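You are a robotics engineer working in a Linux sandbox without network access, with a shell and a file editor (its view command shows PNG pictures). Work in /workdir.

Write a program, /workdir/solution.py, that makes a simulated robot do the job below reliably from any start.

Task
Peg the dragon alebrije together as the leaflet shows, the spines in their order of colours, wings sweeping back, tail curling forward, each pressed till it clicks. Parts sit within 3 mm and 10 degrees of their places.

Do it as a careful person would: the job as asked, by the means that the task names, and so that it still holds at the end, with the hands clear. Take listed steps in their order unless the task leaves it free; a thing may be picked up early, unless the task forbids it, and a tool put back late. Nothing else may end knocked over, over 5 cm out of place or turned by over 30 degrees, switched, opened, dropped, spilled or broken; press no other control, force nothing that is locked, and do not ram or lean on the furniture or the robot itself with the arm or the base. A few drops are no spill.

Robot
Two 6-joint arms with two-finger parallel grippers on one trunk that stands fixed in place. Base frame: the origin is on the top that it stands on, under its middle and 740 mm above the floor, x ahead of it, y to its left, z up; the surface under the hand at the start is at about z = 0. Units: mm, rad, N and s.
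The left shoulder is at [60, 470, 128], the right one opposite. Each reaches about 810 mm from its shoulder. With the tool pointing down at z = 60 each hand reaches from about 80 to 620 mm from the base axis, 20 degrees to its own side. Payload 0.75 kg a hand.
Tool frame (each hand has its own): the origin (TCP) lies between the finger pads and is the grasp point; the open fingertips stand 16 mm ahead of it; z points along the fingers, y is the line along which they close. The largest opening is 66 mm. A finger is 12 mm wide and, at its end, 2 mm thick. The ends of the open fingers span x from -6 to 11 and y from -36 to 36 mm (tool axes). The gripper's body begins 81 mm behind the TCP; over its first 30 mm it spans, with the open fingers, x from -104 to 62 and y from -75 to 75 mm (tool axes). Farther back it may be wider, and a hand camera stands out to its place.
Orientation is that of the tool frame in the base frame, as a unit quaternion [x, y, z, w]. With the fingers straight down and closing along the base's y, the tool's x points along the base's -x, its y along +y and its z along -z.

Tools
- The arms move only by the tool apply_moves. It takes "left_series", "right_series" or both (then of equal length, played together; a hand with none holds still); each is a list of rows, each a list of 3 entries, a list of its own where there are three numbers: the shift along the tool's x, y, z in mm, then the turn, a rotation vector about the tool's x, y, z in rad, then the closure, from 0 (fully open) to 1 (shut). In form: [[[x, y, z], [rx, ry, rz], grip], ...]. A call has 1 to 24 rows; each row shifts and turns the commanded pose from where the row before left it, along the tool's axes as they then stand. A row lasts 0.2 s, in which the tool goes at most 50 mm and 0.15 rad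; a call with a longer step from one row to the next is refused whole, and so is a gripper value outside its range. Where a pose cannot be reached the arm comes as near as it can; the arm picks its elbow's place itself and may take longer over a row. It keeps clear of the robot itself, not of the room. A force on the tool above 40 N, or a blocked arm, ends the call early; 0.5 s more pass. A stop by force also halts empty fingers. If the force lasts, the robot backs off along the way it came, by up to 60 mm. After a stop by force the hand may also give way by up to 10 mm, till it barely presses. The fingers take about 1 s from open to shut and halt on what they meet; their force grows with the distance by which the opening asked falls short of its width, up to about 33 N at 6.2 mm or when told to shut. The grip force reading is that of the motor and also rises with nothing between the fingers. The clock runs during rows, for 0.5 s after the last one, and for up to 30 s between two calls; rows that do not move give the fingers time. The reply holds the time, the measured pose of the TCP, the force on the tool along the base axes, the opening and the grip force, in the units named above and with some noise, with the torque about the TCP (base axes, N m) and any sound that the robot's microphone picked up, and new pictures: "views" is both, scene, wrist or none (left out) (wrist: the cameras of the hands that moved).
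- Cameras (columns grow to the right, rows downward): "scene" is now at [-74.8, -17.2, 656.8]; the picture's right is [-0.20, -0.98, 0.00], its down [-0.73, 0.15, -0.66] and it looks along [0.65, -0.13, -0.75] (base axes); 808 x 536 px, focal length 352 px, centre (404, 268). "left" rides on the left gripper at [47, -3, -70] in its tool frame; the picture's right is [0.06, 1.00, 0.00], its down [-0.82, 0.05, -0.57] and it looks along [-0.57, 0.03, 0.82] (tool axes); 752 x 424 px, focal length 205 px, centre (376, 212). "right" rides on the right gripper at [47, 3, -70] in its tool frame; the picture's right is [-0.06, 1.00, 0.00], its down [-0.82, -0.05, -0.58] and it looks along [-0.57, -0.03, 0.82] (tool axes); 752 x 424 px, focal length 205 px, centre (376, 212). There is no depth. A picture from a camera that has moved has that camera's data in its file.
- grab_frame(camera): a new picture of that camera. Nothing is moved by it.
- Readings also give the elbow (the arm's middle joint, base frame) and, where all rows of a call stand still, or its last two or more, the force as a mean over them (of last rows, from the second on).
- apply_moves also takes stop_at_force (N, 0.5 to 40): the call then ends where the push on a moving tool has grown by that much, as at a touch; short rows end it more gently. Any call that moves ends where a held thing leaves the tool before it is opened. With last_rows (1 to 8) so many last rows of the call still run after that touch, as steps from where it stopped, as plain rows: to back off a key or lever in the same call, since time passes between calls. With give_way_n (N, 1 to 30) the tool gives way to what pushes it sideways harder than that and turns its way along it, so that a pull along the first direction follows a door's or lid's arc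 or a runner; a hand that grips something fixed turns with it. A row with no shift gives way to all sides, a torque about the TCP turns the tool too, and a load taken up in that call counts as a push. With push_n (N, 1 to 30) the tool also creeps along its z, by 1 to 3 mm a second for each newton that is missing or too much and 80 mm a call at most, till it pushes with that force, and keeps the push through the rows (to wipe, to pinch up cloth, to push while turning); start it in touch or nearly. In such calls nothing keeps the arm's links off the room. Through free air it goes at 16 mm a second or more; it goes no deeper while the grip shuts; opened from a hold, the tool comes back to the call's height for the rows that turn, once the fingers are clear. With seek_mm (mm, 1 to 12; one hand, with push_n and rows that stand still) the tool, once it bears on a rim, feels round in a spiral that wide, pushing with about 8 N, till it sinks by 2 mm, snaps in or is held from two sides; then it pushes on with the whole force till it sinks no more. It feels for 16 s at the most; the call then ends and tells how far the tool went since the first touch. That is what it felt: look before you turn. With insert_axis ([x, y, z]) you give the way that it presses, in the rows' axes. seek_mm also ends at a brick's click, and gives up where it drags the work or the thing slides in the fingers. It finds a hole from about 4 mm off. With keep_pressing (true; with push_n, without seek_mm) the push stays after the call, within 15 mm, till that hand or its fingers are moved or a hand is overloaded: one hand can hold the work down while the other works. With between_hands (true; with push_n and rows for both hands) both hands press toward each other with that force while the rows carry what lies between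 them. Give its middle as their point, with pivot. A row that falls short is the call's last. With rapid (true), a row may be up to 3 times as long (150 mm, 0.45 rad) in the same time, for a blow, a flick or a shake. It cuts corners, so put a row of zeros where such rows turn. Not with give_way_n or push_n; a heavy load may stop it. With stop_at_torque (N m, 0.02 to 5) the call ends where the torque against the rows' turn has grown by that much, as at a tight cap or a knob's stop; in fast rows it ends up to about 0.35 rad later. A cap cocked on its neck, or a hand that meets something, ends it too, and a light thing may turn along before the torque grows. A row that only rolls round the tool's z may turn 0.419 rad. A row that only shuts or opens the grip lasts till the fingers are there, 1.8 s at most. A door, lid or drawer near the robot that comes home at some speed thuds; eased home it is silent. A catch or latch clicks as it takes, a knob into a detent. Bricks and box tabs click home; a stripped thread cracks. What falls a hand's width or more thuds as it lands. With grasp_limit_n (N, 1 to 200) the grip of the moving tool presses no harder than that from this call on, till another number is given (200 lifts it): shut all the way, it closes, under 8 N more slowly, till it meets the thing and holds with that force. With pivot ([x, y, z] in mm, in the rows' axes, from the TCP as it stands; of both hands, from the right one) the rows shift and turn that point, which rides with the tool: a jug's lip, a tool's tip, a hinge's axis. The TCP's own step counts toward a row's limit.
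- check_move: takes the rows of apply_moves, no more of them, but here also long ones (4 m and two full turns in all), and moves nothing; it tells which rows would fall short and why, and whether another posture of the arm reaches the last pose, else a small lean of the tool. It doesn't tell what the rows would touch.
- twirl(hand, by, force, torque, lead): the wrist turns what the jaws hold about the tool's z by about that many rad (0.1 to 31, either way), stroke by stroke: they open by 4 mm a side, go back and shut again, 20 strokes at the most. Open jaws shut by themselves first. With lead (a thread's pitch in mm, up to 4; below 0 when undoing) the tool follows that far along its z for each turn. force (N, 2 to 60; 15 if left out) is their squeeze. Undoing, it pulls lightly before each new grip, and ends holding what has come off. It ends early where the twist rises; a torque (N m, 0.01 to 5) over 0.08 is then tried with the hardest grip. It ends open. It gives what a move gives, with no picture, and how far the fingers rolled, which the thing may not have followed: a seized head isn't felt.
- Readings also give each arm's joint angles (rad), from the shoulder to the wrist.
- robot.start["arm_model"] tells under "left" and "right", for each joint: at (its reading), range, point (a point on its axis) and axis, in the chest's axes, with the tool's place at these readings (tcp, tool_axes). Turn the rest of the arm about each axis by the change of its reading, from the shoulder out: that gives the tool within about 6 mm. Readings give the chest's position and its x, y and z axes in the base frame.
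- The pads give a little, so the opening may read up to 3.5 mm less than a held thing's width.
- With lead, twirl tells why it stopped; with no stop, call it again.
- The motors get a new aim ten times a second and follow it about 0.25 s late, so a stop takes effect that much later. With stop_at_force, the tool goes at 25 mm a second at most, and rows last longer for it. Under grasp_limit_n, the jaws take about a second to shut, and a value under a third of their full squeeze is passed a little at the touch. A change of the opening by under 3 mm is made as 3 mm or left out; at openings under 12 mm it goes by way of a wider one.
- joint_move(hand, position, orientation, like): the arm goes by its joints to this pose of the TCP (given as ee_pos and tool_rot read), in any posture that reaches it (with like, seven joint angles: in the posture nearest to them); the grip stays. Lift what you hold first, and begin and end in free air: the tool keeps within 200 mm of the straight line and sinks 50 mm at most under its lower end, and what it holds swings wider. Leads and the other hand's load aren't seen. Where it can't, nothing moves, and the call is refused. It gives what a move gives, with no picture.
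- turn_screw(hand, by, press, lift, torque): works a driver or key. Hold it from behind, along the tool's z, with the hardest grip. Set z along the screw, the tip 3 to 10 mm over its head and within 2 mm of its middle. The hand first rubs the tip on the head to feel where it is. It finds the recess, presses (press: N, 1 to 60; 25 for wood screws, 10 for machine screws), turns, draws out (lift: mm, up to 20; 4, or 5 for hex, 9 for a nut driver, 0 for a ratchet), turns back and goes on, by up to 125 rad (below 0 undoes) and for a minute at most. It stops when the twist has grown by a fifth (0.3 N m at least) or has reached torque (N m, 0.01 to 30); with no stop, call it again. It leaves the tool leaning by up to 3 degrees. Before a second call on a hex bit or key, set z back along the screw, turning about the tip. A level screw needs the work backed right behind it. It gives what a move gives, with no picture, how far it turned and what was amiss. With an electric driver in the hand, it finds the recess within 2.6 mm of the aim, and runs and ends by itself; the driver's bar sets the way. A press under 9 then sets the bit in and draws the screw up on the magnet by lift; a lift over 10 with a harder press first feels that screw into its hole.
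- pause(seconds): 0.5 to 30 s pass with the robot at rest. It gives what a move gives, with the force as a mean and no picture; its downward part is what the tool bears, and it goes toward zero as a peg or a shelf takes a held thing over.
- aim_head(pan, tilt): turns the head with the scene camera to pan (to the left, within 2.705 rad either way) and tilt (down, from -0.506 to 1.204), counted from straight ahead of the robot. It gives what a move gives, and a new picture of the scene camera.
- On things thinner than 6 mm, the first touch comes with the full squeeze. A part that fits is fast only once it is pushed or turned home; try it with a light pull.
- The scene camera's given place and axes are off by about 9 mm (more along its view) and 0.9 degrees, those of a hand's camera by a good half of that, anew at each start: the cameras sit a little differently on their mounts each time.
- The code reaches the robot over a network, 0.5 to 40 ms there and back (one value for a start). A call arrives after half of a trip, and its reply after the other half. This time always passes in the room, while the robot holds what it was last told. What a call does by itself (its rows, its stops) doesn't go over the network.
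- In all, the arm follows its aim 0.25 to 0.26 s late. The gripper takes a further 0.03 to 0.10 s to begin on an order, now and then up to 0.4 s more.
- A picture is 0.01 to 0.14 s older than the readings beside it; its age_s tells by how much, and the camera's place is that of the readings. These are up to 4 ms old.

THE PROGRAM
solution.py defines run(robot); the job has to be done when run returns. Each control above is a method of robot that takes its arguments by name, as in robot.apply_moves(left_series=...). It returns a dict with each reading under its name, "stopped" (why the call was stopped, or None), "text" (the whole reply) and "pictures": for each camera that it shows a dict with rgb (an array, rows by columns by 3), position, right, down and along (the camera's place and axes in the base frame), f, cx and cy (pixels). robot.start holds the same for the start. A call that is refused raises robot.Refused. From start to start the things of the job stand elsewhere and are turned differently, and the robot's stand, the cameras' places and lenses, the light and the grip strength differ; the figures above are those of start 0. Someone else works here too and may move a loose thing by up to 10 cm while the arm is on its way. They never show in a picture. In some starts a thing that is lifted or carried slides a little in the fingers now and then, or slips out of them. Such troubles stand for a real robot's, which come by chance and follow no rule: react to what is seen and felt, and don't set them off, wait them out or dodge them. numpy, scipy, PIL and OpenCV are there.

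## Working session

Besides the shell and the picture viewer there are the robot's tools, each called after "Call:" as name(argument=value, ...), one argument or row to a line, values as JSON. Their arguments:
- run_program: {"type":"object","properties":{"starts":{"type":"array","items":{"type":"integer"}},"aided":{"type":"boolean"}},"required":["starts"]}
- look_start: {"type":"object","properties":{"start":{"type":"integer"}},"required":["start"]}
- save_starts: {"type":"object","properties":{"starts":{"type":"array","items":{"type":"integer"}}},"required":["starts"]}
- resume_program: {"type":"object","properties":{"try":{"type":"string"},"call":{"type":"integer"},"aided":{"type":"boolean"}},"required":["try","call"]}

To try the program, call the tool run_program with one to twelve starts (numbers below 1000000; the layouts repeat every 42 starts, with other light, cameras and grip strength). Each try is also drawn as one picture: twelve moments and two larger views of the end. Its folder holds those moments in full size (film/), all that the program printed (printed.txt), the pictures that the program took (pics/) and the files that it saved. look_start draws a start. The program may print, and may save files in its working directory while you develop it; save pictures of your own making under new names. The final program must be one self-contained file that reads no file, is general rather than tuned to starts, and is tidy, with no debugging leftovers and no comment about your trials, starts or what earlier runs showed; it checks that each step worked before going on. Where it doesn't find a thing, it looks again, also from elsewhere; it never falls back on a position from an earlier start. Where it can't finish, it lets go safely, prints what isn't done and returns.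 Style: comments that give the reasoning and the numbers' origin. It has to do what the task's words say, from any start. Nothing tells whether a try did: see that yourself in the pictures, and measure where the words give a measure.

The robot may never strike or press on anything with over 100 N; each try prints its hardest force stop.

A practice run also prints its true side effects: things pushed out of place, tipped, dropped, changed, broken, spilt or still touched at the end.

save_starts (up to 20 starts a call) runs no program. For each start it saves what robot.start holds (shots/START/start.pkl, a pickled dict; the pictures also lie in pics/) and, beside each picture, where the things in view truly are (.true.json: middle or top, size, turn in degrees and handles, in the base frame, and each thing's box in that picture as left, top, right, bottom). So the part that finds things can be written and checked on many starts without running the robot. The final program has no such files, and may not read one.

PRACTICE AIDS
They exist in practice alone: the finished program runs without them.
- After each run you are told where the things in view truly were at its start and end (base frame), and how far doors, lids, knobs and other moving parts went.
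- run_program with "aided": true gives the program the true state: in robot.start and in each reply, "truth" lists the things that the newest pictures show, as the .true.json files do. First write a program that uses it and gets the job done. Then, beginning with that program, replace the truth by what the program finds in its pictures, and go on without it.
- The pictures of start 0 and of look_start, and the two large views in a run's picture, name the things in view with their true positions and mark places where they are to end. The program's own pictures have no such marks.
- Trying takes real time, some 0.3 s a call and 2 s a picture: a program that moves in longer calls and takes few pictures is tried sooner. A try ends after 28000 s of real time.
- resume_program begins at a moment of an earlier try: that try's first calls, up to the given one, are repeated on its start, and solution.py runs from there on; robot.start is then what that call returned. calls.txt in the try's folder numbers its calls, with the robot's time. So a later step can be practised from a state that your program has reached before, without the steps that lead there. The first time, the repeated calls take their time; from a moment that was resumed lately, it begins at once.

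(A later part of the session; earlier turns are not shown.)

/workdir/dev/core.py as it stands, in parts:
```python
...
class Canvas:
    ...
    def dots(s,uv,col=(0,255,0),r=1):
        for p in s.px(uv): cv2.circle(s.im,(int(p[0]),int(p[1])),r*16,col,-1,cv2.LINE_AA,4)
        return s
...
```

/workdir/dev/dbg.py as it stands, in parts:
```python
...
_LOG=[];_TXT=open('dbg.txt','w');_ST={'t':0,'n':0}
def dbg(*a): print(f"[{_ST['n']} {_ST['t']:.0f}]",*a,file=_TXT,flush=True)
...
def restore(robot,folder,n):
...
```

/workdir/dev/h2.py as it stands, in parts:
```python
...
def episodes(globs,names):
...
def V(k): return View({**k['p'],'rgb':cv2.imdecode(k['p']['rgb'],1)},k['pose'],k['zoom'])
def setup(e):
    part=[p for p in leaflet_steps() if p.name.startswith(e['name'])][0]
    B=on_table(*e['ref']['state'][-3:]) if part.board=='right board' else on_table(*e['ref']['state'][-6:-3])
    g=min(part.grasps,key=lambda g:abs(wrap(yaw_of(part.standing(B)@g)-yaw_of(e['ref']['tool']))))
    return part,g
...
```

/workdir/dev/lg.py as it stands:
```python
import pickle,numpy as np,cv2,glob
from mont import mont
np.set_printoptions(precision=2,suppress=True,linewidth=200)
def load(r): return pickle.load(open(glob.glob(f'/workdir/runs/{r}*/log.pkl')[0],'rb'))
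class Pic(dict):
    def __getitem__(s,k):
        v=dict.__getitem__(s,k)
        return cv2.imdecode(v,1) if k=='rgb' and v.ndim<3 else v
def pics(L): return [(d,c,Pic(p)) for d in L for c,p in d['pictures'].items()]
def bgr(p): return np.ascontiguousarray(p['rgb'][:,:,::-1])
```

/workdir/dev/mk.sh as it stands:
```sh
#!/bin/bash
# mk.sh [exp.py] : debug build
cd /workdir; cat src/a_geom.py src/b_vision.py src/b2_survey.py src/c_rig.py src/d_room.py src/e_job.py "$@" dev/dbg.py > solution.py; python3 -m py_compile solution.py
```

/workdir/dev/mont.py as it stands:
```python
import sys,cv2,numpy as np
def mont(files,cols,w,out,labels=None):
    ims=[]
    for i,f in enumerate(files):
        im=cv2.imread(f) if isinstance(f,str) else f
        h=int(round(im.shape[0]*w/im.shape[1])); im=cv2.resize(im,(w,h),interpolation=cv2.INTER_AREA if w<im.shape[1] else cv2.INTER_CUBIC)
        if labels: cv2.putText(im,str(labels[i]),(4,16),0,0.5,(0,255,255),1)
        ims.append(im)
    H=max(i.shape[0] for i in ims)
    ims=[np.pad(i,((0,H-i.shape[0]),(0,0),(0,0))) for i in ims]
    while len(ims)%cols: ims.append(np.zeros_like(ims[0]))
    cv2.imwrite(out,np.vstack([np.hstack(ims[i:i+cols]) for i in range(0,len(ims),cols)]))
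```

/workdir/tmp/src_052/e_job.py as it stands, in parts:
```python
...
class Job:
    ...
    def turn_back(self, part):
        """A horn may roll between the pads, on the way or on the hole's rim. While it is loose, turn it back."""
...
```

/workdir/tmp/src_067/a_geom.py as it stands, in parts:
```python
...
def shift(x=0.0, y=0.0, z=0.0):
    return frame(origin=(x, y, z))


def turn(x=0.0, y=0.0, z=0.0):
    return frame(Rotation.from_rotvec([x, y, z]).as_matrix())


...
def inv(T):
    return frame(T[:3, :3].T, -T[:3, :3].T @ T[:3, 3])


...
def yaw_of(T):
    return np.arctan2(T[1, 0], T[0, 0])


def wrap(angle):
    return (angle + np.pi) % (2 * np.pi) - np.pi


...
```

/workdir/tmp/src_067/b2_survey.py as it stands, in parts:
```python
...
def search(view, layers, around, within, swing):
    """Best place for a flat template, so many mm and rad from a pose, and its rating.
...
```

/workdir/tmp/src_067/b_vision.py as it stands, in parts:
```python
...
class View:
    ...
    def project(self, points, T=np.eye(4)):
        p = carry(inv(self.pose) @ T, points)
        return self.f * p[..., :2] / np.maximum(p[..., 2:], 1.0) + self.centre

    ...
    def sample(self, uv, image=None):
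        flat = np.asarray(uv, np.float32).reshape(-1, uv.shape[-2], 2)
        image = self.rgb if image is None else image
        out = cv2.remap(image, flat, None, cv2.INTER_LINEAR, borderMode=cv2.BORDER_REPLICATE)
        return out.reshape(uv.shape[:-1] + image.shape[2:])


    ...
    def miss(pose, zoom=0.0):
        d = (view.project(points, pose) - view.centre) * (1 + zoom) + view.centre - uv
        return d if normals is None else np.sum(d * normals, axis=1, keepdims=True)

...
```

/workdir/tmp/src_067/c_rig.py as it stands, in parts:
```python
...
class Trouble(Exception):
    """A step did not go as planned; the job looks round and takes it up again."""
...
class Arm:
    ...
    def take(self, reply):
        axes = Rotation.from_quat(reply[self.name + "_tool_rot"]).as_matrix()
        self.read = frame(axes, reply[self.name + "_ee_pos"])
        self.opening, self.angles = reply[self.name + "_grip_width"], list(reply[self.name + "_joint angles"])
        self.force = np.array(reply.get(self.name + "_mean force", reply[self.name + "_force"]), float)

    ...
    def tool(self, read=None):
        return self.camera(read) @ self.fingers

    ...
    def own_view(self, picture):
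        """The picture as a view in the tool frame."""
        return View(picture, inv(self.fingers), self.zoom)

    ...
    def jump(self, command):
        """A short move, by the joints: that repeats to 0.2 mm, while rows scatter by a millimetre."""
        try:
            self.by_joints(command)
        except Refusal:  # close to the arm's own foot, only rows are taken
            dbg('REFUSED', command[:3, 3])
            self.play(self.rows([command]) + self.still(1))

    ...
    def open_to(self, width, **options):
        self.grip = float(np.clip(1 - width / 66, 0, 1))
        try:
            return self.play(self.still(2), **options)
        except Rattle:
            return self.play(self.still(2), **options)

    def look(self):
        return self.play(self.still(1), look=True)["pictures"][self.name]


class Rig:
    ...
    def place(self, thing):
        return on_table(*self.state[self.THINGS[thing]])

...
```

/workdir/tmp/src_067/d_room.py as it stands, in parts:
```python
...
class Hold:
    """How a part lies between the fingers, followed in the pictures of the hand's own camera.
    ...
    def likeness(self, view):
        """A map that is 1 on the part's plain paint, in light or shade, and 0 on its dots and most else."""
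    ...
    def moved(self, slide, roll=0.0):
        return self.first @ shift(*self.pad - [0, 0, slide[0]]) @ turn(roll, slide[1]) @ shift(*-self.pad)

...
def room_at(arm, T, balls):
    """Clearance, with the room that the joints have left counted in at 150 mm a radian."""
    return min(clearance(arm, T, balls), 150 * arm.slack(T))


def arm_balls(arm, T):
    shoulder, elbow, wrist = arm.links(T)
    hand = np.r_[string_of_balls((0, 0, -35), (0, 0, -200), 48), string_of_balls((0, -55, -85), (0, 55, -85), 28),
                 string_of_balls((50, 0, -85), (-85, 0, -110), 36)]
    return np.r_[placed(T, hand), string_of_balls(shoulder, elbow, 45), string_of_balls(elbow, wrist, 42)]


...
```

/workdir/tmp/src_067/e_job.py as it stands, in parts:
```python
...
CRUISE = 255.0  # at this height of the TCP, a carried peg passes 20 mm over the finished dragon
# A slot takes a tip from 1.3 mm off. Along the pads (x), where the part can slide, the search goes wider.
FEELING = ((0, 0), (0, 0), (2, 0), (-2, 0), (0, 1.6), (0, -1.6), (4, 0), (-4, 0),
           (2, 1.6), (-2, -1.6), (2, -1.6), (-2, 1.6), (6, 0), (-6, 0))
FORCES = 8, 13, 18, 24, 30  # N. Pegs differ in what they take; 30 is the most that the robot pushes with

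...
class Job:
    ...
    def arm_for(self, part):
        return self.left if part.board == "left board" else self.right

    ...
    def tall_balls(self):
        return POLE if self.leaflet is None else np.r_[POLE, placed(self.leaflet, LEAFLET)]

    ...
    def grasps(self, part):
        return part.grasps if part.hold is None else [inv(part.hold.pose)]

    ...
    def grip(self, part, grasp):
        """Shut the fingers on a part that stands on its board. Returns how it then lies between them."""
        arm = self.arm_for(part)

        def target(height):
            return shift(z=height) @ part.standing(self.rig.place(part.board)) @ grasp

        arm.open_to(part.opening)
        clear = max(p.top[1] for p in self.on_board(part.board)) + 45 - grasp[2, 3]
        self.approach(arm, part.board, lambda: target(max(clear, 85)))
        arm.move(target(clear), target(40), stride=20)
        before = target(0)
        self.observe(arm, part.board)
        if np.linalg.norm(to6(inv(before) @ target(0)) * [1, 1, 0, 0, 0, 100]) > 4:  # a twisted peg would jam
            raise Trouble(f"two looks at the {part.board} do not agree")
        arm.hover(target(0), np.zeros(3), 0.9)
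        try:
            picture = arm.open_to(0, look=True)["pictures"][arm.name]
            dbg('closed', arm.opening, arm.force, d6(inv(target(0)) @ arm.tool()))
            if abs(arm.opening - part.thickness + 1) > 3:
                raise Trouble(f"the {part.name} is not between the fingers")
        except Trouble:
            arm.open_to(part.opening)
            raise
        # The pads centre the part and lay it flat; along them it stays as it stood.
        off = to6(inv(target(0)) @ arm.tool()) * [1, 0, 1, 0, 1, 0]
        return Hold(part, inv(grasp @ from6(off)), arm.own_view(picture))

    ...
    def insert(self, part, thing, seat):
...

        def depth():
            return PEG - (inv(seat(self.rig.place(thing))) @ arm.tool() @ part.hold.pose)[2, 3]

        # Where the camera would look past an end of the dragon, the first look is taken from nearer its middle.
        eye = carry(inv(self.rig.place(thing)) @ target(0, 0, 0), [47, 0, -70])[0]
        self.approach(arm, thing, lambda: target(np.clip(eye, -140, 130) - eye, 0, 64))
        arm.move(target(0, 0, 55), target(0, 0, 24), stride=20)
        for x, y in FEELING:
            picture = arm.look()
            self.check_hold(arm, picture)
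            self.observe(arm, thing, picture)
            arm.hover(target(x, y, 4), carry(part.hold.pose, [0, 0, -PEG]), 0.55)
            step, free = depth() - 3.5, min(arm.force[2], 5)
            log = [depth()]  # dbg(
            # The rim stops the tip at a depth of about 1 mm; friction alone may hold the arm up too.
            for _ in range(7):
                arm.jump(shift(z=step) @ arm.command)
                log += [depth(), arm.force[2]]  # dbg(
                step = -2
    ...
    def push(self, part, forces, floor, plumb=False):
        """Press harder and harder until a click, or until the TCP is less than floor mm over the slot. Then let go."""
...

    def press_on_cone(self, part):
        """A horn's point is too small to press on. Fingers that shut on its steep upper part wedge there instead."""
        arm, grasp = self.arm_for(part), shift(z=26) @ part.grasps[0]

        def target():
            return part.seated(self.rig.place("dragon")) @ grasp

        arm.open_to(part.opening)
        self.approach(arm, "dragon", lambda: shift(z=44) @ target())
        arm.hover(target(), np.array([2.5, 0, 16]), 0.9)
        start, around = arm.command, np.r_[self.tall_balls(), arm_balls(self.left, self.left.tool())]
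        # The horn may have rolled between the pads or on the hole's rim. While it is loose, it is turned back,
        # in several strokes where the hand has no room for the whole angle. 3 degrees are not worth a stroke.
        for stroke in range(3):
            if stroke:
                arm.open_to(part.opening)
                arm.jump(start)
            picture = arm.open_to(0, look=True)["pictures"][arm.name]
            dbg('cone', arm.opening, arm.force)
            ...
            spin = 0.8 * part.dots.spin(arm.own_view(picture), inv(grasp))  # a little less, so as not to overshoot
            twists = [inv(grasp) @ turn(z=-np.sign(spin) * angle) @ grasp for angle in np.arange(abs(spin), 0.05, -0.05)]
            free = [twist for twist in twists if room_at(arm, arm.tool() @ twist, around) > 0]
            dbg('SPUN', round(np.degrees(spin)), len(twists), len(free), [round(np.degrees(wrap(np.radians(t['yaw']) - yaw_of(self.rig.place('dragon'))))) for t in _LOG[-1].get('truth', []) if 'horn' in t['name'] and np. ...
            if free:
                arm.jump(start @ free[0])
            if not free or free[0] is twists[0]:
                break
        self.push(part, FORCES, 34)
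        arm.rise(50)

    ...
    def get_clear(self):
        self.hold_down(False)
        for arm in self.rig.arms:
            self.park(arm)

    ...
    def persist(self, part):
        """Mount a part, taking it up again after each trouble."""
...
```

```bash
cd /workdir/dev && cat core.py | head -20; grep -E "^\[(563|567|568|570) " ../runs/067_start1048/dbg.txt | grep PIC; cat > h3.py <<'E'
from h2 import *
e=episodes(['067_start1048'],'wing')[-1]
part,g=setup(e);h=Hold(part,inv(g),V(e['ref']))
ims=[]
for k,v in e['seq'][:3]:
    view=V(k);like=h.likeness(view)
    S=np.arange(0,22,1.0);A=np.arange(0,0.45,0.02)
    M=np.zeros((len(S),len(A)));C=M.copy()
    for i,s in enumerate(S):
        for j,a in enumerate(A):
            best=-1
            for roll in(-0.02,-0.01,0,0.01,0.02):
                seen=view.sample(view.project(h.points,h.moved((s,a),roll)),like)
                best=max(best,np.corrcoef(seen.ravel(),h.reference.ravel())[0,1])
            C[i,j]=best
    print('sink: best angle, corr',' '.join(f'{s:.0f}:{np.degrees(A[C[i].argmax()]):.0f},{C[i].max():.2f}' for i,s in enumerate(S)))
ims=[cv2.imdecode(k['p']['rgb'],1)[:,250:500,::-1] for k in [e['ref']]+[k for k,v in e['seq'][:3]]]
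cv2.imwrite('/workdir/tmp/m.png',cv2.resize(np.hstack(ims),None,fx=1.6,fy=1.6))
E
python3 h3.py
```

```text
import glob
for _f in sorted(glob.glob('/workdir/src/[a-z]*_*.py'),key=lambda f:f.replace('_','0')): exec(compile(open(_f).read(),_f,'exec'))
import pickle,time
from mont import mont
from lg import load,pics,bgr
def readpose(d,h): return frame(Rotation.from_quat(d[h+'_tool_rot']).as_matrix(),d[h+'_ee_pos'])
def d6(T): v=to6(T); v[3:]=np.degrees(v[3:]); return v
def vw(e):
    d,c,p=e; return View(p,d['cam'][c],d['zoom'][c]) if c!='scene' else View(p,camera_pose(p))
class Canvas:
    def __init__(s,v,k=2): s.k=k;s.v=v;s.im=cv2.resize(np.ascontiguousarray(v.rgb[...,::-1]).astype(np.uint8),None,fx=k,fy=k,interpolation=cv2.INTER_CUBIC)
    def px(s,uv): return np.rint(((np.array(uv)+.5)*s.k-.5)*16).astype(np.int32)
    def poly(s,X,T=np.eye(4),col=(0,0,255),closed=True): cv2.polylines(s.im,[s.px(s.v.project(np.array(X,float),T))],closed,col,1,cv2.LINE_AA,4);return s
    def dots(s,uv,col=(0,255,0),r=1):
        for p in s.px(uv): cv2.circle(s.im,(int(p[0]),int(p[1])),r*16,col,-1,cv2.LINE_AA,4)
        return s
    def crop(s,x0,y0,x1,y1): return s.im[y0*s.k:y1*s.k,x0*s.k:x1*s.k]
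[563 837] PIC 109 right
[567 841] PIC 110 right
[568 846] PIC 111 right
[570 849] PIC 112 right
sink: best angle, corr 0:25,0.69 1:22,0.67 2:21,0.68 3:19,0.69 4:19,0.69 5:15,0.68 6:14,0.67 7:13,0.67 8:11,0.67 9:10,0.67 10:11,0.67 11:11,0.69 12:10,0.70 13:9,0.69 14:8,0.69 15:7,0.68 16:6,0.67 17:5,0.65 18:3,0.64 19:1,0.63 20:0,0.63 21:0,0.62
sink: best angle, corr 0:18,0.62 1:18,0.64 2:17,0.62 3:19,0.61 4:19,0.64 5:19,0.62 6:15,0.65 7:14,0.67 8:13,0.68 9:11,0.70 10:11,0.72 11:10,0.73 12:9,0.71 13:8,0.70 14:9,0.71 15:8,0.72 16:8,0.72 17:7,0.72 18:6,0.71 19:5,0.70 20:3,0.69 21:1,0.67
sink: best angle, corr 0:18,0.61 1:18,0.63 2:18,0.61 3:19,0.62 4:19,0.65 5:16,0.63 6:15,0.66 7:14,0.67 8:13,0.68 9:13,0.68 10:11,0.70 11:10,0.70 12:10,0.69 13:10,0.70 14:9,0.71 15:8,0.71 16:8,0.71 17:7,0.71 18:6,0.70 19:5,0.68 20:1,0.67 21:0,0.67
```

View /workdir/tmp/m.png

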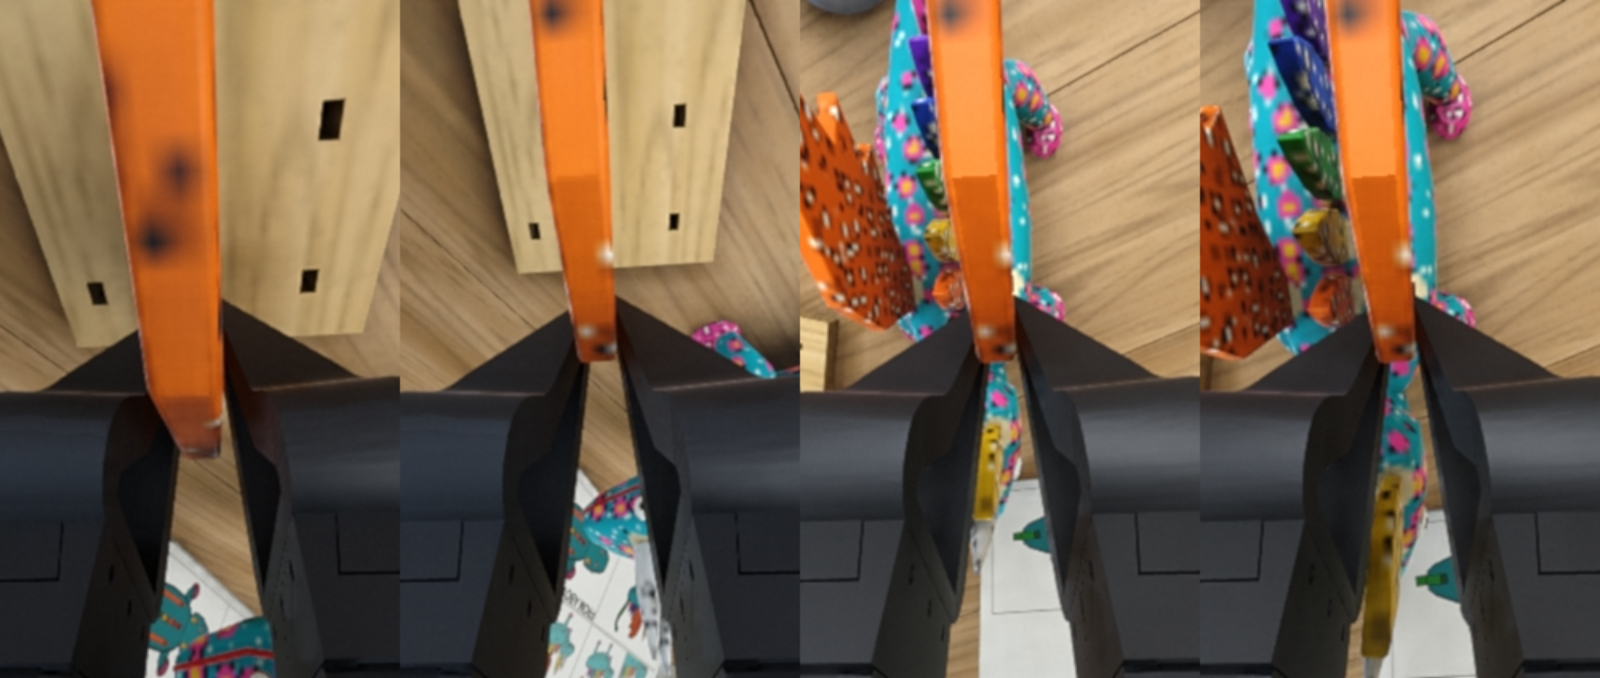

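```bash
cd /workdir/dev && cat t1.py; python3 - <<'E'
import pickle
L=pickle.load(open('/workdir/runs/067_start1048/log.pkl','rb'))
print([t for t in L[566].get('truth',[]) if 'wing' in t['name']][:1], [d['n'] for d in L[564:568]])
E
cd ..; for f in runs/0{4,5,6}*/dbg.txt; do awk -v r=$(basename $(dirname $f)) '/=====/{p=$4} /held [0-9]/{ if(p=="wing"||p=="tail"){gsub(/\[ +/,"[");s=$5" "$6; if (s!=last && $5!="[0." && $5!="[0.5" && $5!="[-0.5") print r,p,$1,$4,s; last=s}}' $f; done | sed 's/_start/:/' | awk '{k=$1" "$2; if(k!=l) printf "\n%s ",k; l=k; printf "%s%s%s%s ",$3,"q"$4,$5,","$6}' | cut -c1-150 | tail -50
```

```text
from core import *
import sys
L=pickle.load(open(f'/workdir/runs/{sys.argv[1]}/log.pkl','rb'));a,b=int(sys.argv[2]),int(sys.argv[3]);arm=sys.argv[4];pat=sys.argv[5].split(',')
for d in L:
    if a<=d['n']<=b:
        T=d['tool'][arm];print(d['n'],d['call'][:5],T[:3,3].round(1),round(np.degrees(yaw_of(T))),np.round(d[arm+'_force'],0),d[arm+'_grip_width'],d['kw'].get('push_n',''),'|',[(t['name'][:9],np.round(t['centre'],1).tolist(),t['yaw'],t['tilt']) for t in d.get('truth') or [] if any(p in t['name'] for p in pat)])
[{'name': 'orange wing', 'centre': [247.0, -232.0, 120.0], 'size': [89.0, 7.0, 106.0], 'yaw': -127.0, 'tilt': 10, 'foot_top_z': [61.0, 180.0]}] [565, 566, 567, 568]

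041:18 tail [460q0.96[2.5,2.87] [462q0.96[3.,2.87] 
041:18 wing [583q0.87[1.,1.72] 
041:20 tail [501q0.95[1.,0.] 
041:25 tail [492q0.96[1.,2.87] [494q0.96[1.5,3.44] 
041:25 wing [556q0.82[1.,6.3] 
041:26 tail [580q0.96[-1.,0.57] 
041:9 tail [502q0.95[2.5,4.58] [504q0.94[3.,4.58] 
042:24 tail [520q0.95[1.,0.] 
042:24 wing [551q0.88[1.,1.72] 
042:28 tail [458q0.91[1.,4.01] 
042:31 tail [511q0.97[1.,1.15] [513q0.95[1.,2.87] 
042:31 wing [548q0.81[1.,4.58] 
042:33 tail [476q0.96[2.5,0. [478q0.96[3.,0.] 
042:35 tail [632q0.95[1.,2.29] 
042:36 tail [486q0.92[1.5,1.72] [488q0.92[1.5,4.01] [490q0.92[1.,3.44] 
042:36 wing [557q0.92[1.,1.15] [559q0.76[1.5,2.29] 
042:38 wing [480q0.76[1.5,1.72] [520q0.78[1.,1.15] 
042:39 tail [523q0.89[2.,0.57] 
042:39 wing [556q0.87[1.,1.72] [631q0.87[1.,1.72] 
045:36 tail [484q0.89[2.,4.58] [486q0.9[1.5,6.3] [488q0.9[1.5,7.45] [500q0.88[1.5,8.02] [566q0.88[1.5,9.17] 
047:2 tail [482q0.94[3.5,4.58] [484q0.94[3.5,5.16] 
047:4 tail [453q0.94[2.5,5.16] 
047:41 tail [483q0.85[2.,3.44] 
047:5 tail [486q0.93[1.,3.44] 
047:6 wing [541q0.88[1.,5.73] 
052:1023 tail [438q0.92[1.,0.] 
052:1028 tail [478q0.94[2.,1.72] [480q0.95[3.,4.01] 
056:1029 tail [492q0.99[-1.,0.57] 
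061:1030 wing [670q0.88[1.,1.72] 
067:1009 tail [530q0.94[4.5,5.73] 
067:1010 tail [501q0.94[1.,0.] 
067:1042 tail [509q0.91[6.,9.74] [511q0.91[5.5,10.31] 
067:1044 tail [486q0.97[2.,0.] [488q0.97[3.,0.] 
067:1044 wing [522q0.94[1.,1.15] 
067:1045 tail [539q0.96[1.,0.] 
067:1046 tail [466q0.95[1.5,0. 
067:1047 tail [493q0.93[2.5,5.73] 
067:1048 tail [499q0.82[1.,3.44] 
067:1048 wing [567q0.75[5.5,18.34] 
```

```bash
cd /workdir; for f in runs/0{47,52,56,67}*/dbg.txt; do awk -v r=$(basename $(dirname $f)) '/=====/{p=$4;k++;name[k]=p} /held [0-9]/{gsub(/\[ +/,"[");s=$5;sub(/\[/,"",s); if (s+0>m[k]) m[k]=s+0} END{printf "%s ",r; for(i=1;i<=k;i++) if (m[i]>1.2) printf "%s:%s ",name[i],m[i]; print ""}' $f; done | sed 's/_start/:/' | awk 'NF>1'
cat > dev/h4.py <<'E'
# true slide of wings and tails from the aided truth, against the tracker
from h2 import *
def truthrel(run,name):
    L=pickle.load(open(f'/workdir/runs/{run}/log.pkl','rb'))
    return L
E
cd dev; cat > h3.py <<'E'
from h2 import *
e=episodes(['067_start1048'],'wing')[-1]
part,g=setup(e);h=Hold(part,inv(g),V(e['ref']))
out=[]
for k,v in e['seq'][:3]:
    view=V(k);like=h.likeness(view)
    S=np.arange(0,20,1.0);A=np.arange(0,0.45,0.02)
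    C=np.zeros((len(S),len(A)))
    for i,s in enumerate(S):
        for j,a in enumerate(A):
            best=9
            for roll in(-0.02,-0.01,0,0.01,0.02):
                more=view.sample(view.project(h.points,h.moved((s,a),roll)),like)-h.reference
                best=min(best,np.mean(np.where(h.beyond & (more > 0), 0.25, 1)*np.tanh(more/.5)**2))
            C[i,j]=best
    print(' '.join(f'{s:.0f}:{np.degrees(A[C[i].argmin()]):.0f},{C[i].min():.3f}' for i,s in enumerate(S)))
    for sl in((5.5,.32),(11,.175)):
        out.append(view.sample(view.project(h.points,h.moved(sl,0)),like));out.append(np.full((len(h.points),2),.5))
im=np.hstack([h.reference,np.full((len(h.points),6),.5)]+out);print(im.shape)
cv2.imwrite('/workdir/tmp/m.png',cv2.resize((im*255).astype(np.uint8),None,fx=6,fy=2,interpolation=0))
E
python3 h3.py
```

```text
047:1 red:3.5 
047:13 red:2.5 blue:1.5 
047:2 ear:4.5 tail:3.5 
047:4 orange:2.5 ear:1.5 tail:2.5 
047:41 tail:2 
047:6 orange:1.5 pink:1.5 ear:4 
052:1017 red:3 pink:2.5 
052:1023 ear:4 ear:1.5 
052:1024 red:1.5 green:3 blue:2 purple:3 
052:1027 orange:3 green:3 ear:4.5 
052:1028 ear:2 tail:3 
056:1031 ear:3.5 
056:1033 horn:1.5 
056:1034 orange:2.5 blue:1.5 
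056:1035 blue:3 ear:2.5 ear:2 
056:1039 ear:1.5 
067:1008 blue:2.5 
067:1009 orange:1.5 green:3 tail:4.5 
067:1042 blue:7 purple:2.5 tail:6 
067:1044 yellow:2 blue:2 ear:3.5 tail:3 
067:1045 red:2.5 orange:2.5 pink:1.5 
067:1046 yellow:3 blue:2.5 purple:2.5 tail:1.5 
067:1047 tail:2.5 
067:1048 wing:5.5 wing:5.5 
0:25,0.108 1:25,0.101 2:25,0.099 3:25,0.088 4:25,0.083 5:23,0.081 6:22,0.074 7:22,0.068 8:22,0.067 9:22,0.068 10:23,0.068 11:23,0.067 12:23,0.067 13:24,0.068 14:24,0.068 15:13,0.062 16:13,0.059 17:11,0.058 18:11,0.058 19:10,0.057
0:25,0.196 1:25,0.180 2:24,0.173 3:23,0.167 4:19,0.158 5:19,0.149 6:19,0.148 7:22,0.146 8:21,0.137 9:21,0.133 10:16,0.124 11:15,0.114 12:14,0.106 13:13,0.094 14:13,0.084 15:11,0.077 16:11,0.073 17:11,0.070 18:10,0.072 19:10,0.069
0:25,0.199 1:25,0.185 2:24,0.179 3:24,0.174 4:19,0.167 5:19,0.159 6:22,0.153 7:22,0.144 8:21,0.136 9:21,0.132 10:16,0.122 11:15,0.113 12:11,0.106 13:11,0.094 14:11,0.086 15:13,0.082 16:11,0.078 17:11,0.072 18:11,0.073 19:10,0.071
(184, 123)
```

View /workdir/tmp/m.png

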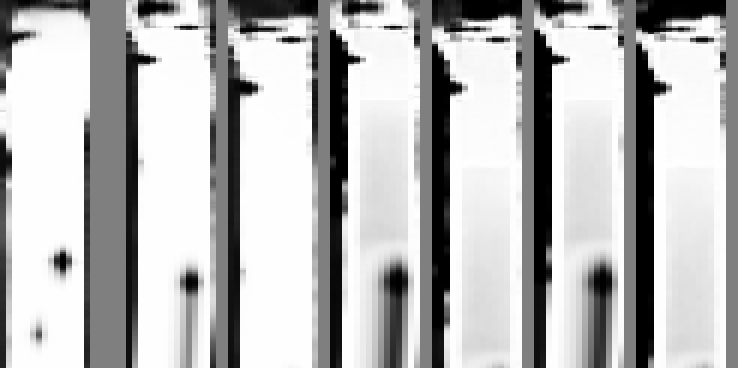

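```bash
cd /workdir/dev; cat > h3.py <<'E'
from h2 import *
import sys
for e in episodes(sys.argv[2:],sys.argv[1]):
  if not e['seq'] or e['seq'][min(2,len(e['seq'])-1)][1][1]<2: continue
  part,g=setup(e);h=Hold(part,inv(g),V(e['ref']))
  print(e['run'],'flip' if g is not part.grasps[0] else '',e['truth'])
  for k,v in e['seq'][:3]:
    view=V(k);like=h.likeness(view);t=time.time()
    def seen(s,a,x,roll): return view.sample(view.project(h.points,h.first@shift(*h.pad+[x,0,-s])@turn(roll,a)@shift(*-h.pad)),like)
    def mis(*a):
        more=seen(*a)-h.reference;return np.mean(np.where(h.beyond & (more > 0), 0.25, 1)*np.tanh(more/.5)**2)
    roll=min(np.arange(-.03,.031,.005),key=lambda r:mis(v[1],np.radians(v[2]),0,r))
    o=[]
    for x in range(-4,11,2):
        b=min([(s,a) for s in np.arange(0,20,1.) for a in np.arange(0,.36,.015)],key=lambda q:mis(*q,x,roll))
        r2=min(np.arange(-.03,.031,.005),key=lambda r:mis(*b,x,r))
        o.append(f"{x}:{b[0]:.0f},{np.degrees(b[1]):.0f},{1000*mis(*b,x,r2):.0f},c{100*np.corrcoef(seen(*b,x,r2).ravel(),h.reference.ravel())[0,1]:.0f}")
    print('  ',v[:3],' '.join(o))
E
python3 h3.py wing 067_start1048; python3 h3.py tail 067_start1042 067_start1009 047_start2
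```

```text
067_start1048 flip -5.4
   [0.75, 5.5, 18.34] -4:19,19,50,c41 -2:19,17,51,c41 0:19,15,55,c39 2:19,9,58,c51 4:10,15,65,c75 6:12,13,63,c76 8:14,11,61,c70 10:16,9,62,c66
   [0.53, 5.5, 18.34] -4:19,19,63,c27 -2:19,16,66,c26 0:16,12,68,c53 2:17,9,68,c63 4:18,7,70,c61 6:18,4,72,c71 8:19,2,75,c71 10:19,0,95,c65
   [0.52, 5.5, 18.34] -4:19,19,61,c44 -2:19,12,64,c41 0:19,10,68,c41 2:18,9,67,c60 4:19,6,71,c65 6:19,4,74,c64 8:19,2,77,c70 10:19,1,90,c65
067_start1042  -6.6
   [0.98, 0.0, 0.0] -4:0,5,59,c89 -2:0,3,38,c95 0:0,0,17,c99 2:1,1,41,c91 4:1,0,52,c84 6:2,0,64,c77 8:2,0,74,c68 10:3,0,81,c63
   [0.91, 6.0, 9.74] -4:12,12,71,c88 -2:5,9,59,c93 0:13,7,58,c90 2:13,5,64,c86 4:14,3,71,c80 6:14,2,76,c74 8:14,0,79,c71 10:6,0,84,c70
   [0.91, 5.5, 10.31] -4:13,10,70,c88 -2:5,9,55,c93 0:14,7,57,c89 2:5,4,64,c87 4:14,3,70,c79 6:14,1,75,c74 8:14,0,79,c71 10:6,0,80,c70
047_start2  -3.3
   [0.98, 0.0, 0.0] -4:0,5,56,c90 -2:0,2,36,c95 0:0,0,16,c98 2:1,0,36,c94 4:5,0,52,c85 6:10,0,62,c78 8:15,0,73,c71 10:17,0,80,c66
   [0.94, 3.5, 4.58] -4:10,9,64,c90 -2:9,8,48,c94 0:9,6,38,c96 2:17,3,43,c91 4:15,1,47,c87 6:16,0,53,c82 8:16,0,63,c76 10:19,0,73,c70
   [0.94, 3.5, 5.16] -4:10,9,63,c90 -2:9,8,50,c93 0:10,5,39,c95 2:11,3,41,c94 4:15,1,45,c88 6:12,0,52,c83 8:14,0,62,c78 10:18,0,72,c74
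```

```bash
cd /workdir; python3 - <<'E'
import glob,re,collections
ok=collections.Counter();miss=collections.defaultdict(list)
for f in glob.glob('runs/04[2-9]*/dbg.txt')+glob.glob('runs/0[56]*/dbg.txt'):
    k=0
    for l in open(f):
        if '=====' in l: k=0
        m=re.search(r'PECK (\w+)( spine)? \((.*?)\) (-?\d+) \[(.*)\]',l)
        if not m: continue
        v=[float(x) for x in m.group(5).split()];name='spine' if m.group(2) else m.group(1);k+=1
        if v[-2]>6.5: ok[name,k,m.group(3)]+=1
        elif '1048' not in f: miss[name].append((f.split('/')[1][1:].replace('_start',':'),k,round(v[-2],1)))
for k in sorted(ok): print(k,ok[k],end='; ')
for n,v in miss.items(): print('\n',n,len(v),' '.join(f'{a}#{k}:{d}' for a,k,d in v)[:900])
E
```

```text
('ear', 1, '0, 0') 121; ('ear', 2, '0, 0') 2; ('ear', 4, '-2, 0') 1; ('horn', 1, '0, 0') 128; ('horn', 2, '0, 0') 2; ('spine', 1, '0, 0') 431; ('spine', 2, '0, 0') 4; ('spine', 9, '2, 1.6') 1; ('tail', 1, '0, 0') 56; ('tail', 2, '0, 0') 4; ('tail', 4, '-2, 0') 2; ('tail', 8, '-4, 0') 1; ('wing', 1, '0, 0') 101; ('wing', 2, '0, 0') 13; ('wing', 4, '-2, 0') 6; ('wing', 14, '-6, 0') 1; 
 wing 31 42:39#1:1.0 42:39#2:0.7 42:39#3:0.6 42:39#1:1.6 42:38#1:1.6 42:32#1:1.9 42:24#1:1.2 42:24#2:1.2 42:24#3:1.3 42:24#1:0.4 56:1030#1:2.4 60:1029#1:2.0 67:1046#1:1.7 52:1023#1:1.0 56:1032#1:0.5 56:1032#2:0.7 56:1032#3:0.3 56:1035#1:1.9 52:1026#1:1.6 62:1034#1:2.6 61:1030#1:1.6 61:1030#2:1.7 61:1030#3:1.9 67:1049#1:2.2 56:1040#1:0.6 56:1040#2:0.7 56:1040#3:0.8 56:1040#1:2.1 52:1028#1:0.1 52:1028#2:-0.1 52:1028#3:-0.0

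 ear 5 42:35#1:-0.1 42:35#2:-0.1 42:35#3:-0.3 42:24#1:0.2 56:1030#1:-0.3

 tail 17 45:36#1:2.5 45:36#2:2.5 45:36#3:1.9 45:36#4:2.5 45:36#5:1.4 45:36#6:1.8 45:36#7:2.4 47:41#1:-0.2 42:29#1:1.6 42:28#1:2.4 42:28#2:1.8 42:28#3:1.7 47:5#1:2.3 47:5#2:2.4 47:5#3:1.9 56:1032#1:0.7 67:1009#1:-2.6

 spine 13 47:41#1:6.5 42:34#1:2.5 52:1017#1:0.5 56:1034#1:0.1 56:1034#2:-1.9 56:1034#3:6.4 56:1034#4:-2.7 56:1034#5:-3.0 56:1034#6:-3.0 56:1034#7:-1.8 56:1034#8:-2.6 56:1034#1:0.3 67:1043#1:3.6

 horn 4 47:41#1:6.5 42:24#1:-0.9 42:24#1:-0.6 67:1047#1:6.5
```

```bash
cd /workdir; grep -l -E "slipped out" runs/*/dbg.txt runs/*/printed.txt 2>/dev/null | cut -d/ -f2 | sort -u | tr '\n' ' '; echo; ls runs | wc -l; ls runs | cut -d_ -f1 | uniq -c | awk '$1>3{printf "%s:%s ",$2,$1}'; echo; cat dev/r5.py
```

```text
067_start1042 
169
030:12 034:6 035:4 036:6 037:5 038:8 041:12 042:12 046:5 047:12 052:12 056:12 067:12 
def run(robot):
    import glob,re
    for f in glob.glob('/workdir/runs/056_*/dbg.txt'):
        folder=f.split('/')[-2]
        n,t=[int(x) for x in re.search(r'\[(\d+) (\d+)\] ===== orange',open(f).read()).groups()]
        d=_pk.load(open(f'/workdir/runs/{folder}/snap_{n}.pkl','rb'))
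        if abs(t-robot.start['time'])<3 and np.abs(d['arms'][0]['read'][:3,3]-robot.start['left_ee_pos']).max()<6: break
    else: print('no match');return
    job=restore(robot,folder+'/',n)
    for a in job.rig.arms: a.take(robot.start)
    def pig(job,part):
        job.push(part,(6,),19);job.arm_for(part).rise(part.top[1]+30)
    Job.press_in_grip=pig
    for p in job.parts[1:7]: job.persist(p)
    job.get_clear()
    print([p.state for p in job.parts[:7]])
```

```bash
cd /workdir && python3 - <<'E'
p='src/e_job.py';s=open(p).read()
a=s.index('        start, around = arm.command, np.r_[self.tall_balls(), arm_balls(self.left, self.left.tool())]')
b=s.index('        self.push(part, FORCES, 34)')
s=s[:a]+'''        picture = arm.open_to(0, look=True)["pictures"][arm.name]
        dbg('cone', arm.opening, arm.force)
        if arm.opening < 2:
            part.state = "lost"
            raise Trouble("the horn is no longer in its hole")
        self.turn_back(part, grasp, part.dots.spin(arm.own_view(picture), inv(grasp)))
'''+s[b:]
s=s.replace('''    def press_on_cone(self, part):''','''    def turn_back(self, part, grasp, spin):
        """A horn may have rolled between the pads or on the hole's rim. While it is loose, that is undone."""
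        arm, around = self.arm_for(part), np.r_[self.tall_balls(), arm_balls(self.left, self.left.tool())]
        command, start, spin = arm.command, arm.tool(), 0.8 * spin  # a little less, so as not to overshoot
        dbg('SPUN', round(np.degrees(spin)), [round(np.degrees(wrap(np.radians(t['yaw']) - yaw_of(self.rig.place('dragon'))))) for t in _LOG[-1].get('truth', []) if 'horn' in t['name'] and np.linalg.norm((t['centre'] - arm.tool()[:3, 3])[:2]) < 12])
        # Where the hand has no room to turn that way, it takes hold from further round. 3 degrees are let be.
        for ahead in (0, spin / 2, spin) if abs(spin) > 0.05 else ():
            begin, end = (inv(grasp) @ turn(z=angle) @ grasp for angle in (ahead, ahead - spin))
            if min(room_at(arm, start @ begin, around), room_at(arm, start @ end, around)) > 0:
                if ahead:
                    arm.open_to(part.opening)
                    arm.jump(command @ begin)
                    arm.open_to(0)
                arm.jump(command @ end)
                dbg('  turned from', np.degrees(ahead), arm.opening, arm.force)
                return

    def press_on_cone(self, part):''')
s=s.replace('''# A slot takes a tip from 1.3 mm off. Along the pads (x), where the part can slide, the search goes wider.
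FEELING = ((0, 0), (0, 0), (2, 0), (-2, 0), (0, 1.6), (0, -1.6), (4, 0), (-4, 0),
           (2, 1.6), (-2, -1.6), (2, -1.6), (-2, 1.6), (6, 0), (-6, 0))
''','''# A slot takes a tip from 1.3 mm off. Along the pads (x), where the part can slide, the search goes wider,
# and first toward the head, since a top-heavy part slips toward the tail.
FEELING = ((0, 0), (0, 0), (-2, 0), (2, 0), (-4, 0), (0, 1.6), (0, -1.6), (4, 0), (-6, 0), (-8, 0), (-10, 0),
           (2, 1.6), (-2, -1.6), (2, -1.6), (-2, 1.6), (6, 0), (-12, 0), (8, 0))
''')
s=s.replace('''        for x, y in FEELING:
            picture = arm.look()''','''        for x, y in FEELING:
            if abs(x) > 6 and not part.lean:  # the small parts slip less, and they stand close together
                continue
            picture = arm.look()''')
open(p,'w').write(s)
E
cat > dev/r6.py <<'E'
def run(robot):
    import glob,re
    for f in glob.glob('/workdir/runs/067_*/dbg.txt'):
        folder=f.split('/')[-2]
        for n,t in re.findall(r'\[(\d+) (\d+)\] =====',open(f).read()):
            n,t=int(n),int(t)
            if abs(t-robot.start['time'])>3: continue
            try: d=_pk.load(open(f'/workdir/runs/{folder}/snap_{n}.pkl','rb'))
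            except FileNotFoundError: continue
            if all(np.abs(d['arms'][i]['read'][:3,3]-robot.start[h+'_ee_pos']).max()<6 for i,h in enumerate(('left','right'))): break
        else: continue
        break
    else: print('no match');return
    job=restore(robot,folder+'/',n)
    for a in job.rig.arms: a.take(robot.start)
    todo=[p for p in job.parts if p.state!='home'][:2]
    for p in todo: job.persist(p)
    job.get_clear()
    print(folder,[(p.name,p.state) for p in todo])
E
bash dev/mk.sh dev/r6.py
```

```text
(no output)
```

Call:
resume_program(
  try="067_start1049",
  call=279,
  aided=true,
)

```text
start 1049: the program ran to its end; ended at 674 s after 159 calls; force stops 0; side effects: none; picture: runs/068_start1049/film.png
truly, at the start (base frame, mm): dragon body middle [221.0, -112.0, 62.0], turned -69.0 degrees; red spine middle [411.0, 265.0, 28.0], turned -103.0 degrees; orange spine middle [347.0, 254.0, 31.0], turned -103.0 degrees; yellow spine middle [389.0, 168.0, 34.0], turned -103.0 degrees; green spine middle [325.0, 157.0, 35.0], turned -103.0 degrees; blue spine middle [358.0, 303.0, 34.0], turned -103.0 degrees; purple spine middle [400.0, 216.0, 31.0], turned -103.0 degrees; pink spine middle [336.0, 205.0, 28.0], turned -103.0 degrees; white horn middle [273.0, -438.0, 34.0], turned -115.0 degrees; yellow ear middle [316.0, -348.0, 39.0], turned -115.0 degrees; orange wing middle [338.0, -394.0, 56.0], turned -115.0 degrees; white horn middle [252.0, -483.0, 34.0], turned -115.0 degrees; yellow ear middle [294.0, -393.0, 39.0], turned -115.0 degrees; orange wing middle [374.0, -411.0, 56.0], turned -115.0 degrees; green tail middle [314.0, -504.0, 63.0], turned -115.0 degrees; wing drying board middle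 [315.0, -431.0, 9.0], turned -115.0 degrees
truly, at the end (base frame, mm): dragon body middle [269.0, -42.0, 62.0], turned 152.0 degrees; red spine middle [302.0, -60.0, 96.0], turned 152.0 degrees; orange spine middle [280.0, -48.0, 101.0], turned 152.0 degrees; yellow spine middle [259.0, -36.0, 104.0], turned 152.0 degrees; green spine middle [237.0, -25.0, 105.0], turned 152.0 degrees; blue spine middle [215.0, -13.0, 103.0], turned 152.0 degrees; purple spine middle [194.0, -2.0, 99.0], turned 152.0 degrees; pink spine middle [172.0, 10.0, 94.0], turned 153.0 degrees; white horn middle [369.0, -111.0, 137.0], turned -177.0 degrees; yellow ear middle [317.0, -348.0, 39.0], turned -115.0 degrees; orange wing middle [339.0, -394.0, 56.0], turned -115.0 degrees; white horn middle [382.0, -88.0, 137.0], turned 153.0 degrees; yellow ear middle [296.0, -393.0, 39.0], turned -115.0 degrees; orange wing middle [376.0, -411.0, 56.0], turned -115.0 degrees; green tail middle [316.0, -504.0, 63.0], turned -115.0 degrees; wing drying board middle [317.0, -431.0, 9.0], turned -115.0 degrees
067_start1049 [('horn', 'home'), ('horn', 'home')]
```

Call:
resume_program(
  try="067_start1048",
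  call=556,
  aided=true,
)

```text
start 1048: the program ran to its end; ended at 1560 s after 813 calls; force stops 0; side effects: none; picture: runs/069_start1048/film.png
truly, at the start (base frame, mm): dragon body middle [232.0, 41.0, 62.0], turned 147.0 degrees; red spine middle [263.0, 423.0, 28.0], turned -100.0 degrees; orange spine middle [199.0, 408.0, 31.0], turned -100.0 degrees; yellow spine middle [246.0, 324.0, 34.0], turned -100.0 degrees; green spine middle [182.0, 310.0, 35.0], turned -100.0 degrees; blue spine middle [208.0, 458.0, 34.0], turned -100.0 degrees; purple spine middle [254.0, 373.0, 31.0], turned -100.0 degrees; pink spine middle [191.0, 359.0, 28.0], turned -100.0 degrees; white horn middle [177.0, -262.0, 34.0], turned -126.0 degrees; yellow ear middle [235.0, -180.0, 39.0], turned -126.0 degrees; orange wing middle [249.0, -230.0, 56.0], turned -126.0 degrees; white horn middle [148.0, -302.0, 34.0], turned -126.0 degrees; yellow ear middle [206.0, -221.0, 39.0], turned -126.0 degrees; orange wing middle [281.0, -253.0, 56.0], turned -126.0 degrees; green tail middle [205.0, -334.0, 63.0], turned -126.0 degrees; spine drying board middle [225.0, 379.0, 9.0], turned -100.0 degrees
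truly, at the end (base frame, mm): dragon body middle [236.0, -21.0, 62.0], turned 157.0 degrees; red spine middle [271.0, -36.0, 96.0], turned 156.0 degrees; orange spine middle [248.0, -27.0, 101.0], turned 157.0 degrees; yellow spine middle [226.0, -17.0, 104.0], turned 156.0 degrees; green spine middle [203.0, -7.0, 105.0], turned 157.0 degrees; blue spine middle [181.0, 3.0, 103.0], turned 156.0 degrees; purple spine middle [158.0, 12.0, 99.0], turned 157.0 degrees; pink spine middle [136.0, 22.0, 94.0], turned 157.0 degrees; white horn middle [343.0, -82.0, 137.0], turned 158.0 degrees; yellow ear middle [307.0, -74.0, 145.0], turned 157.0 degrees; orange wing middle [236.0, -246.0, 43.0], turned -126.0 degrees; white horn middle [353.0, -57.0, 137.0], turned 159.0 degrees; yellow ear middle [323.0, -37.0, 145.0], turned 157.0 degrees; orange wing middle [210.0, -41.0, 125.0], turned 157.0 degrees; green tail middle [94.0, 40.0, 124.0], turned 157.0 degrees; spine drying board middle [242.0, 378.0, 9.0], turned -100.0 degrees
wing: the wing did not find its hole in the dragon
wing: the wing did not find its hole in the dragon
wing: the wing did not find its hole in the dragon
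067_start1048 [('wing', 'lost')]
```

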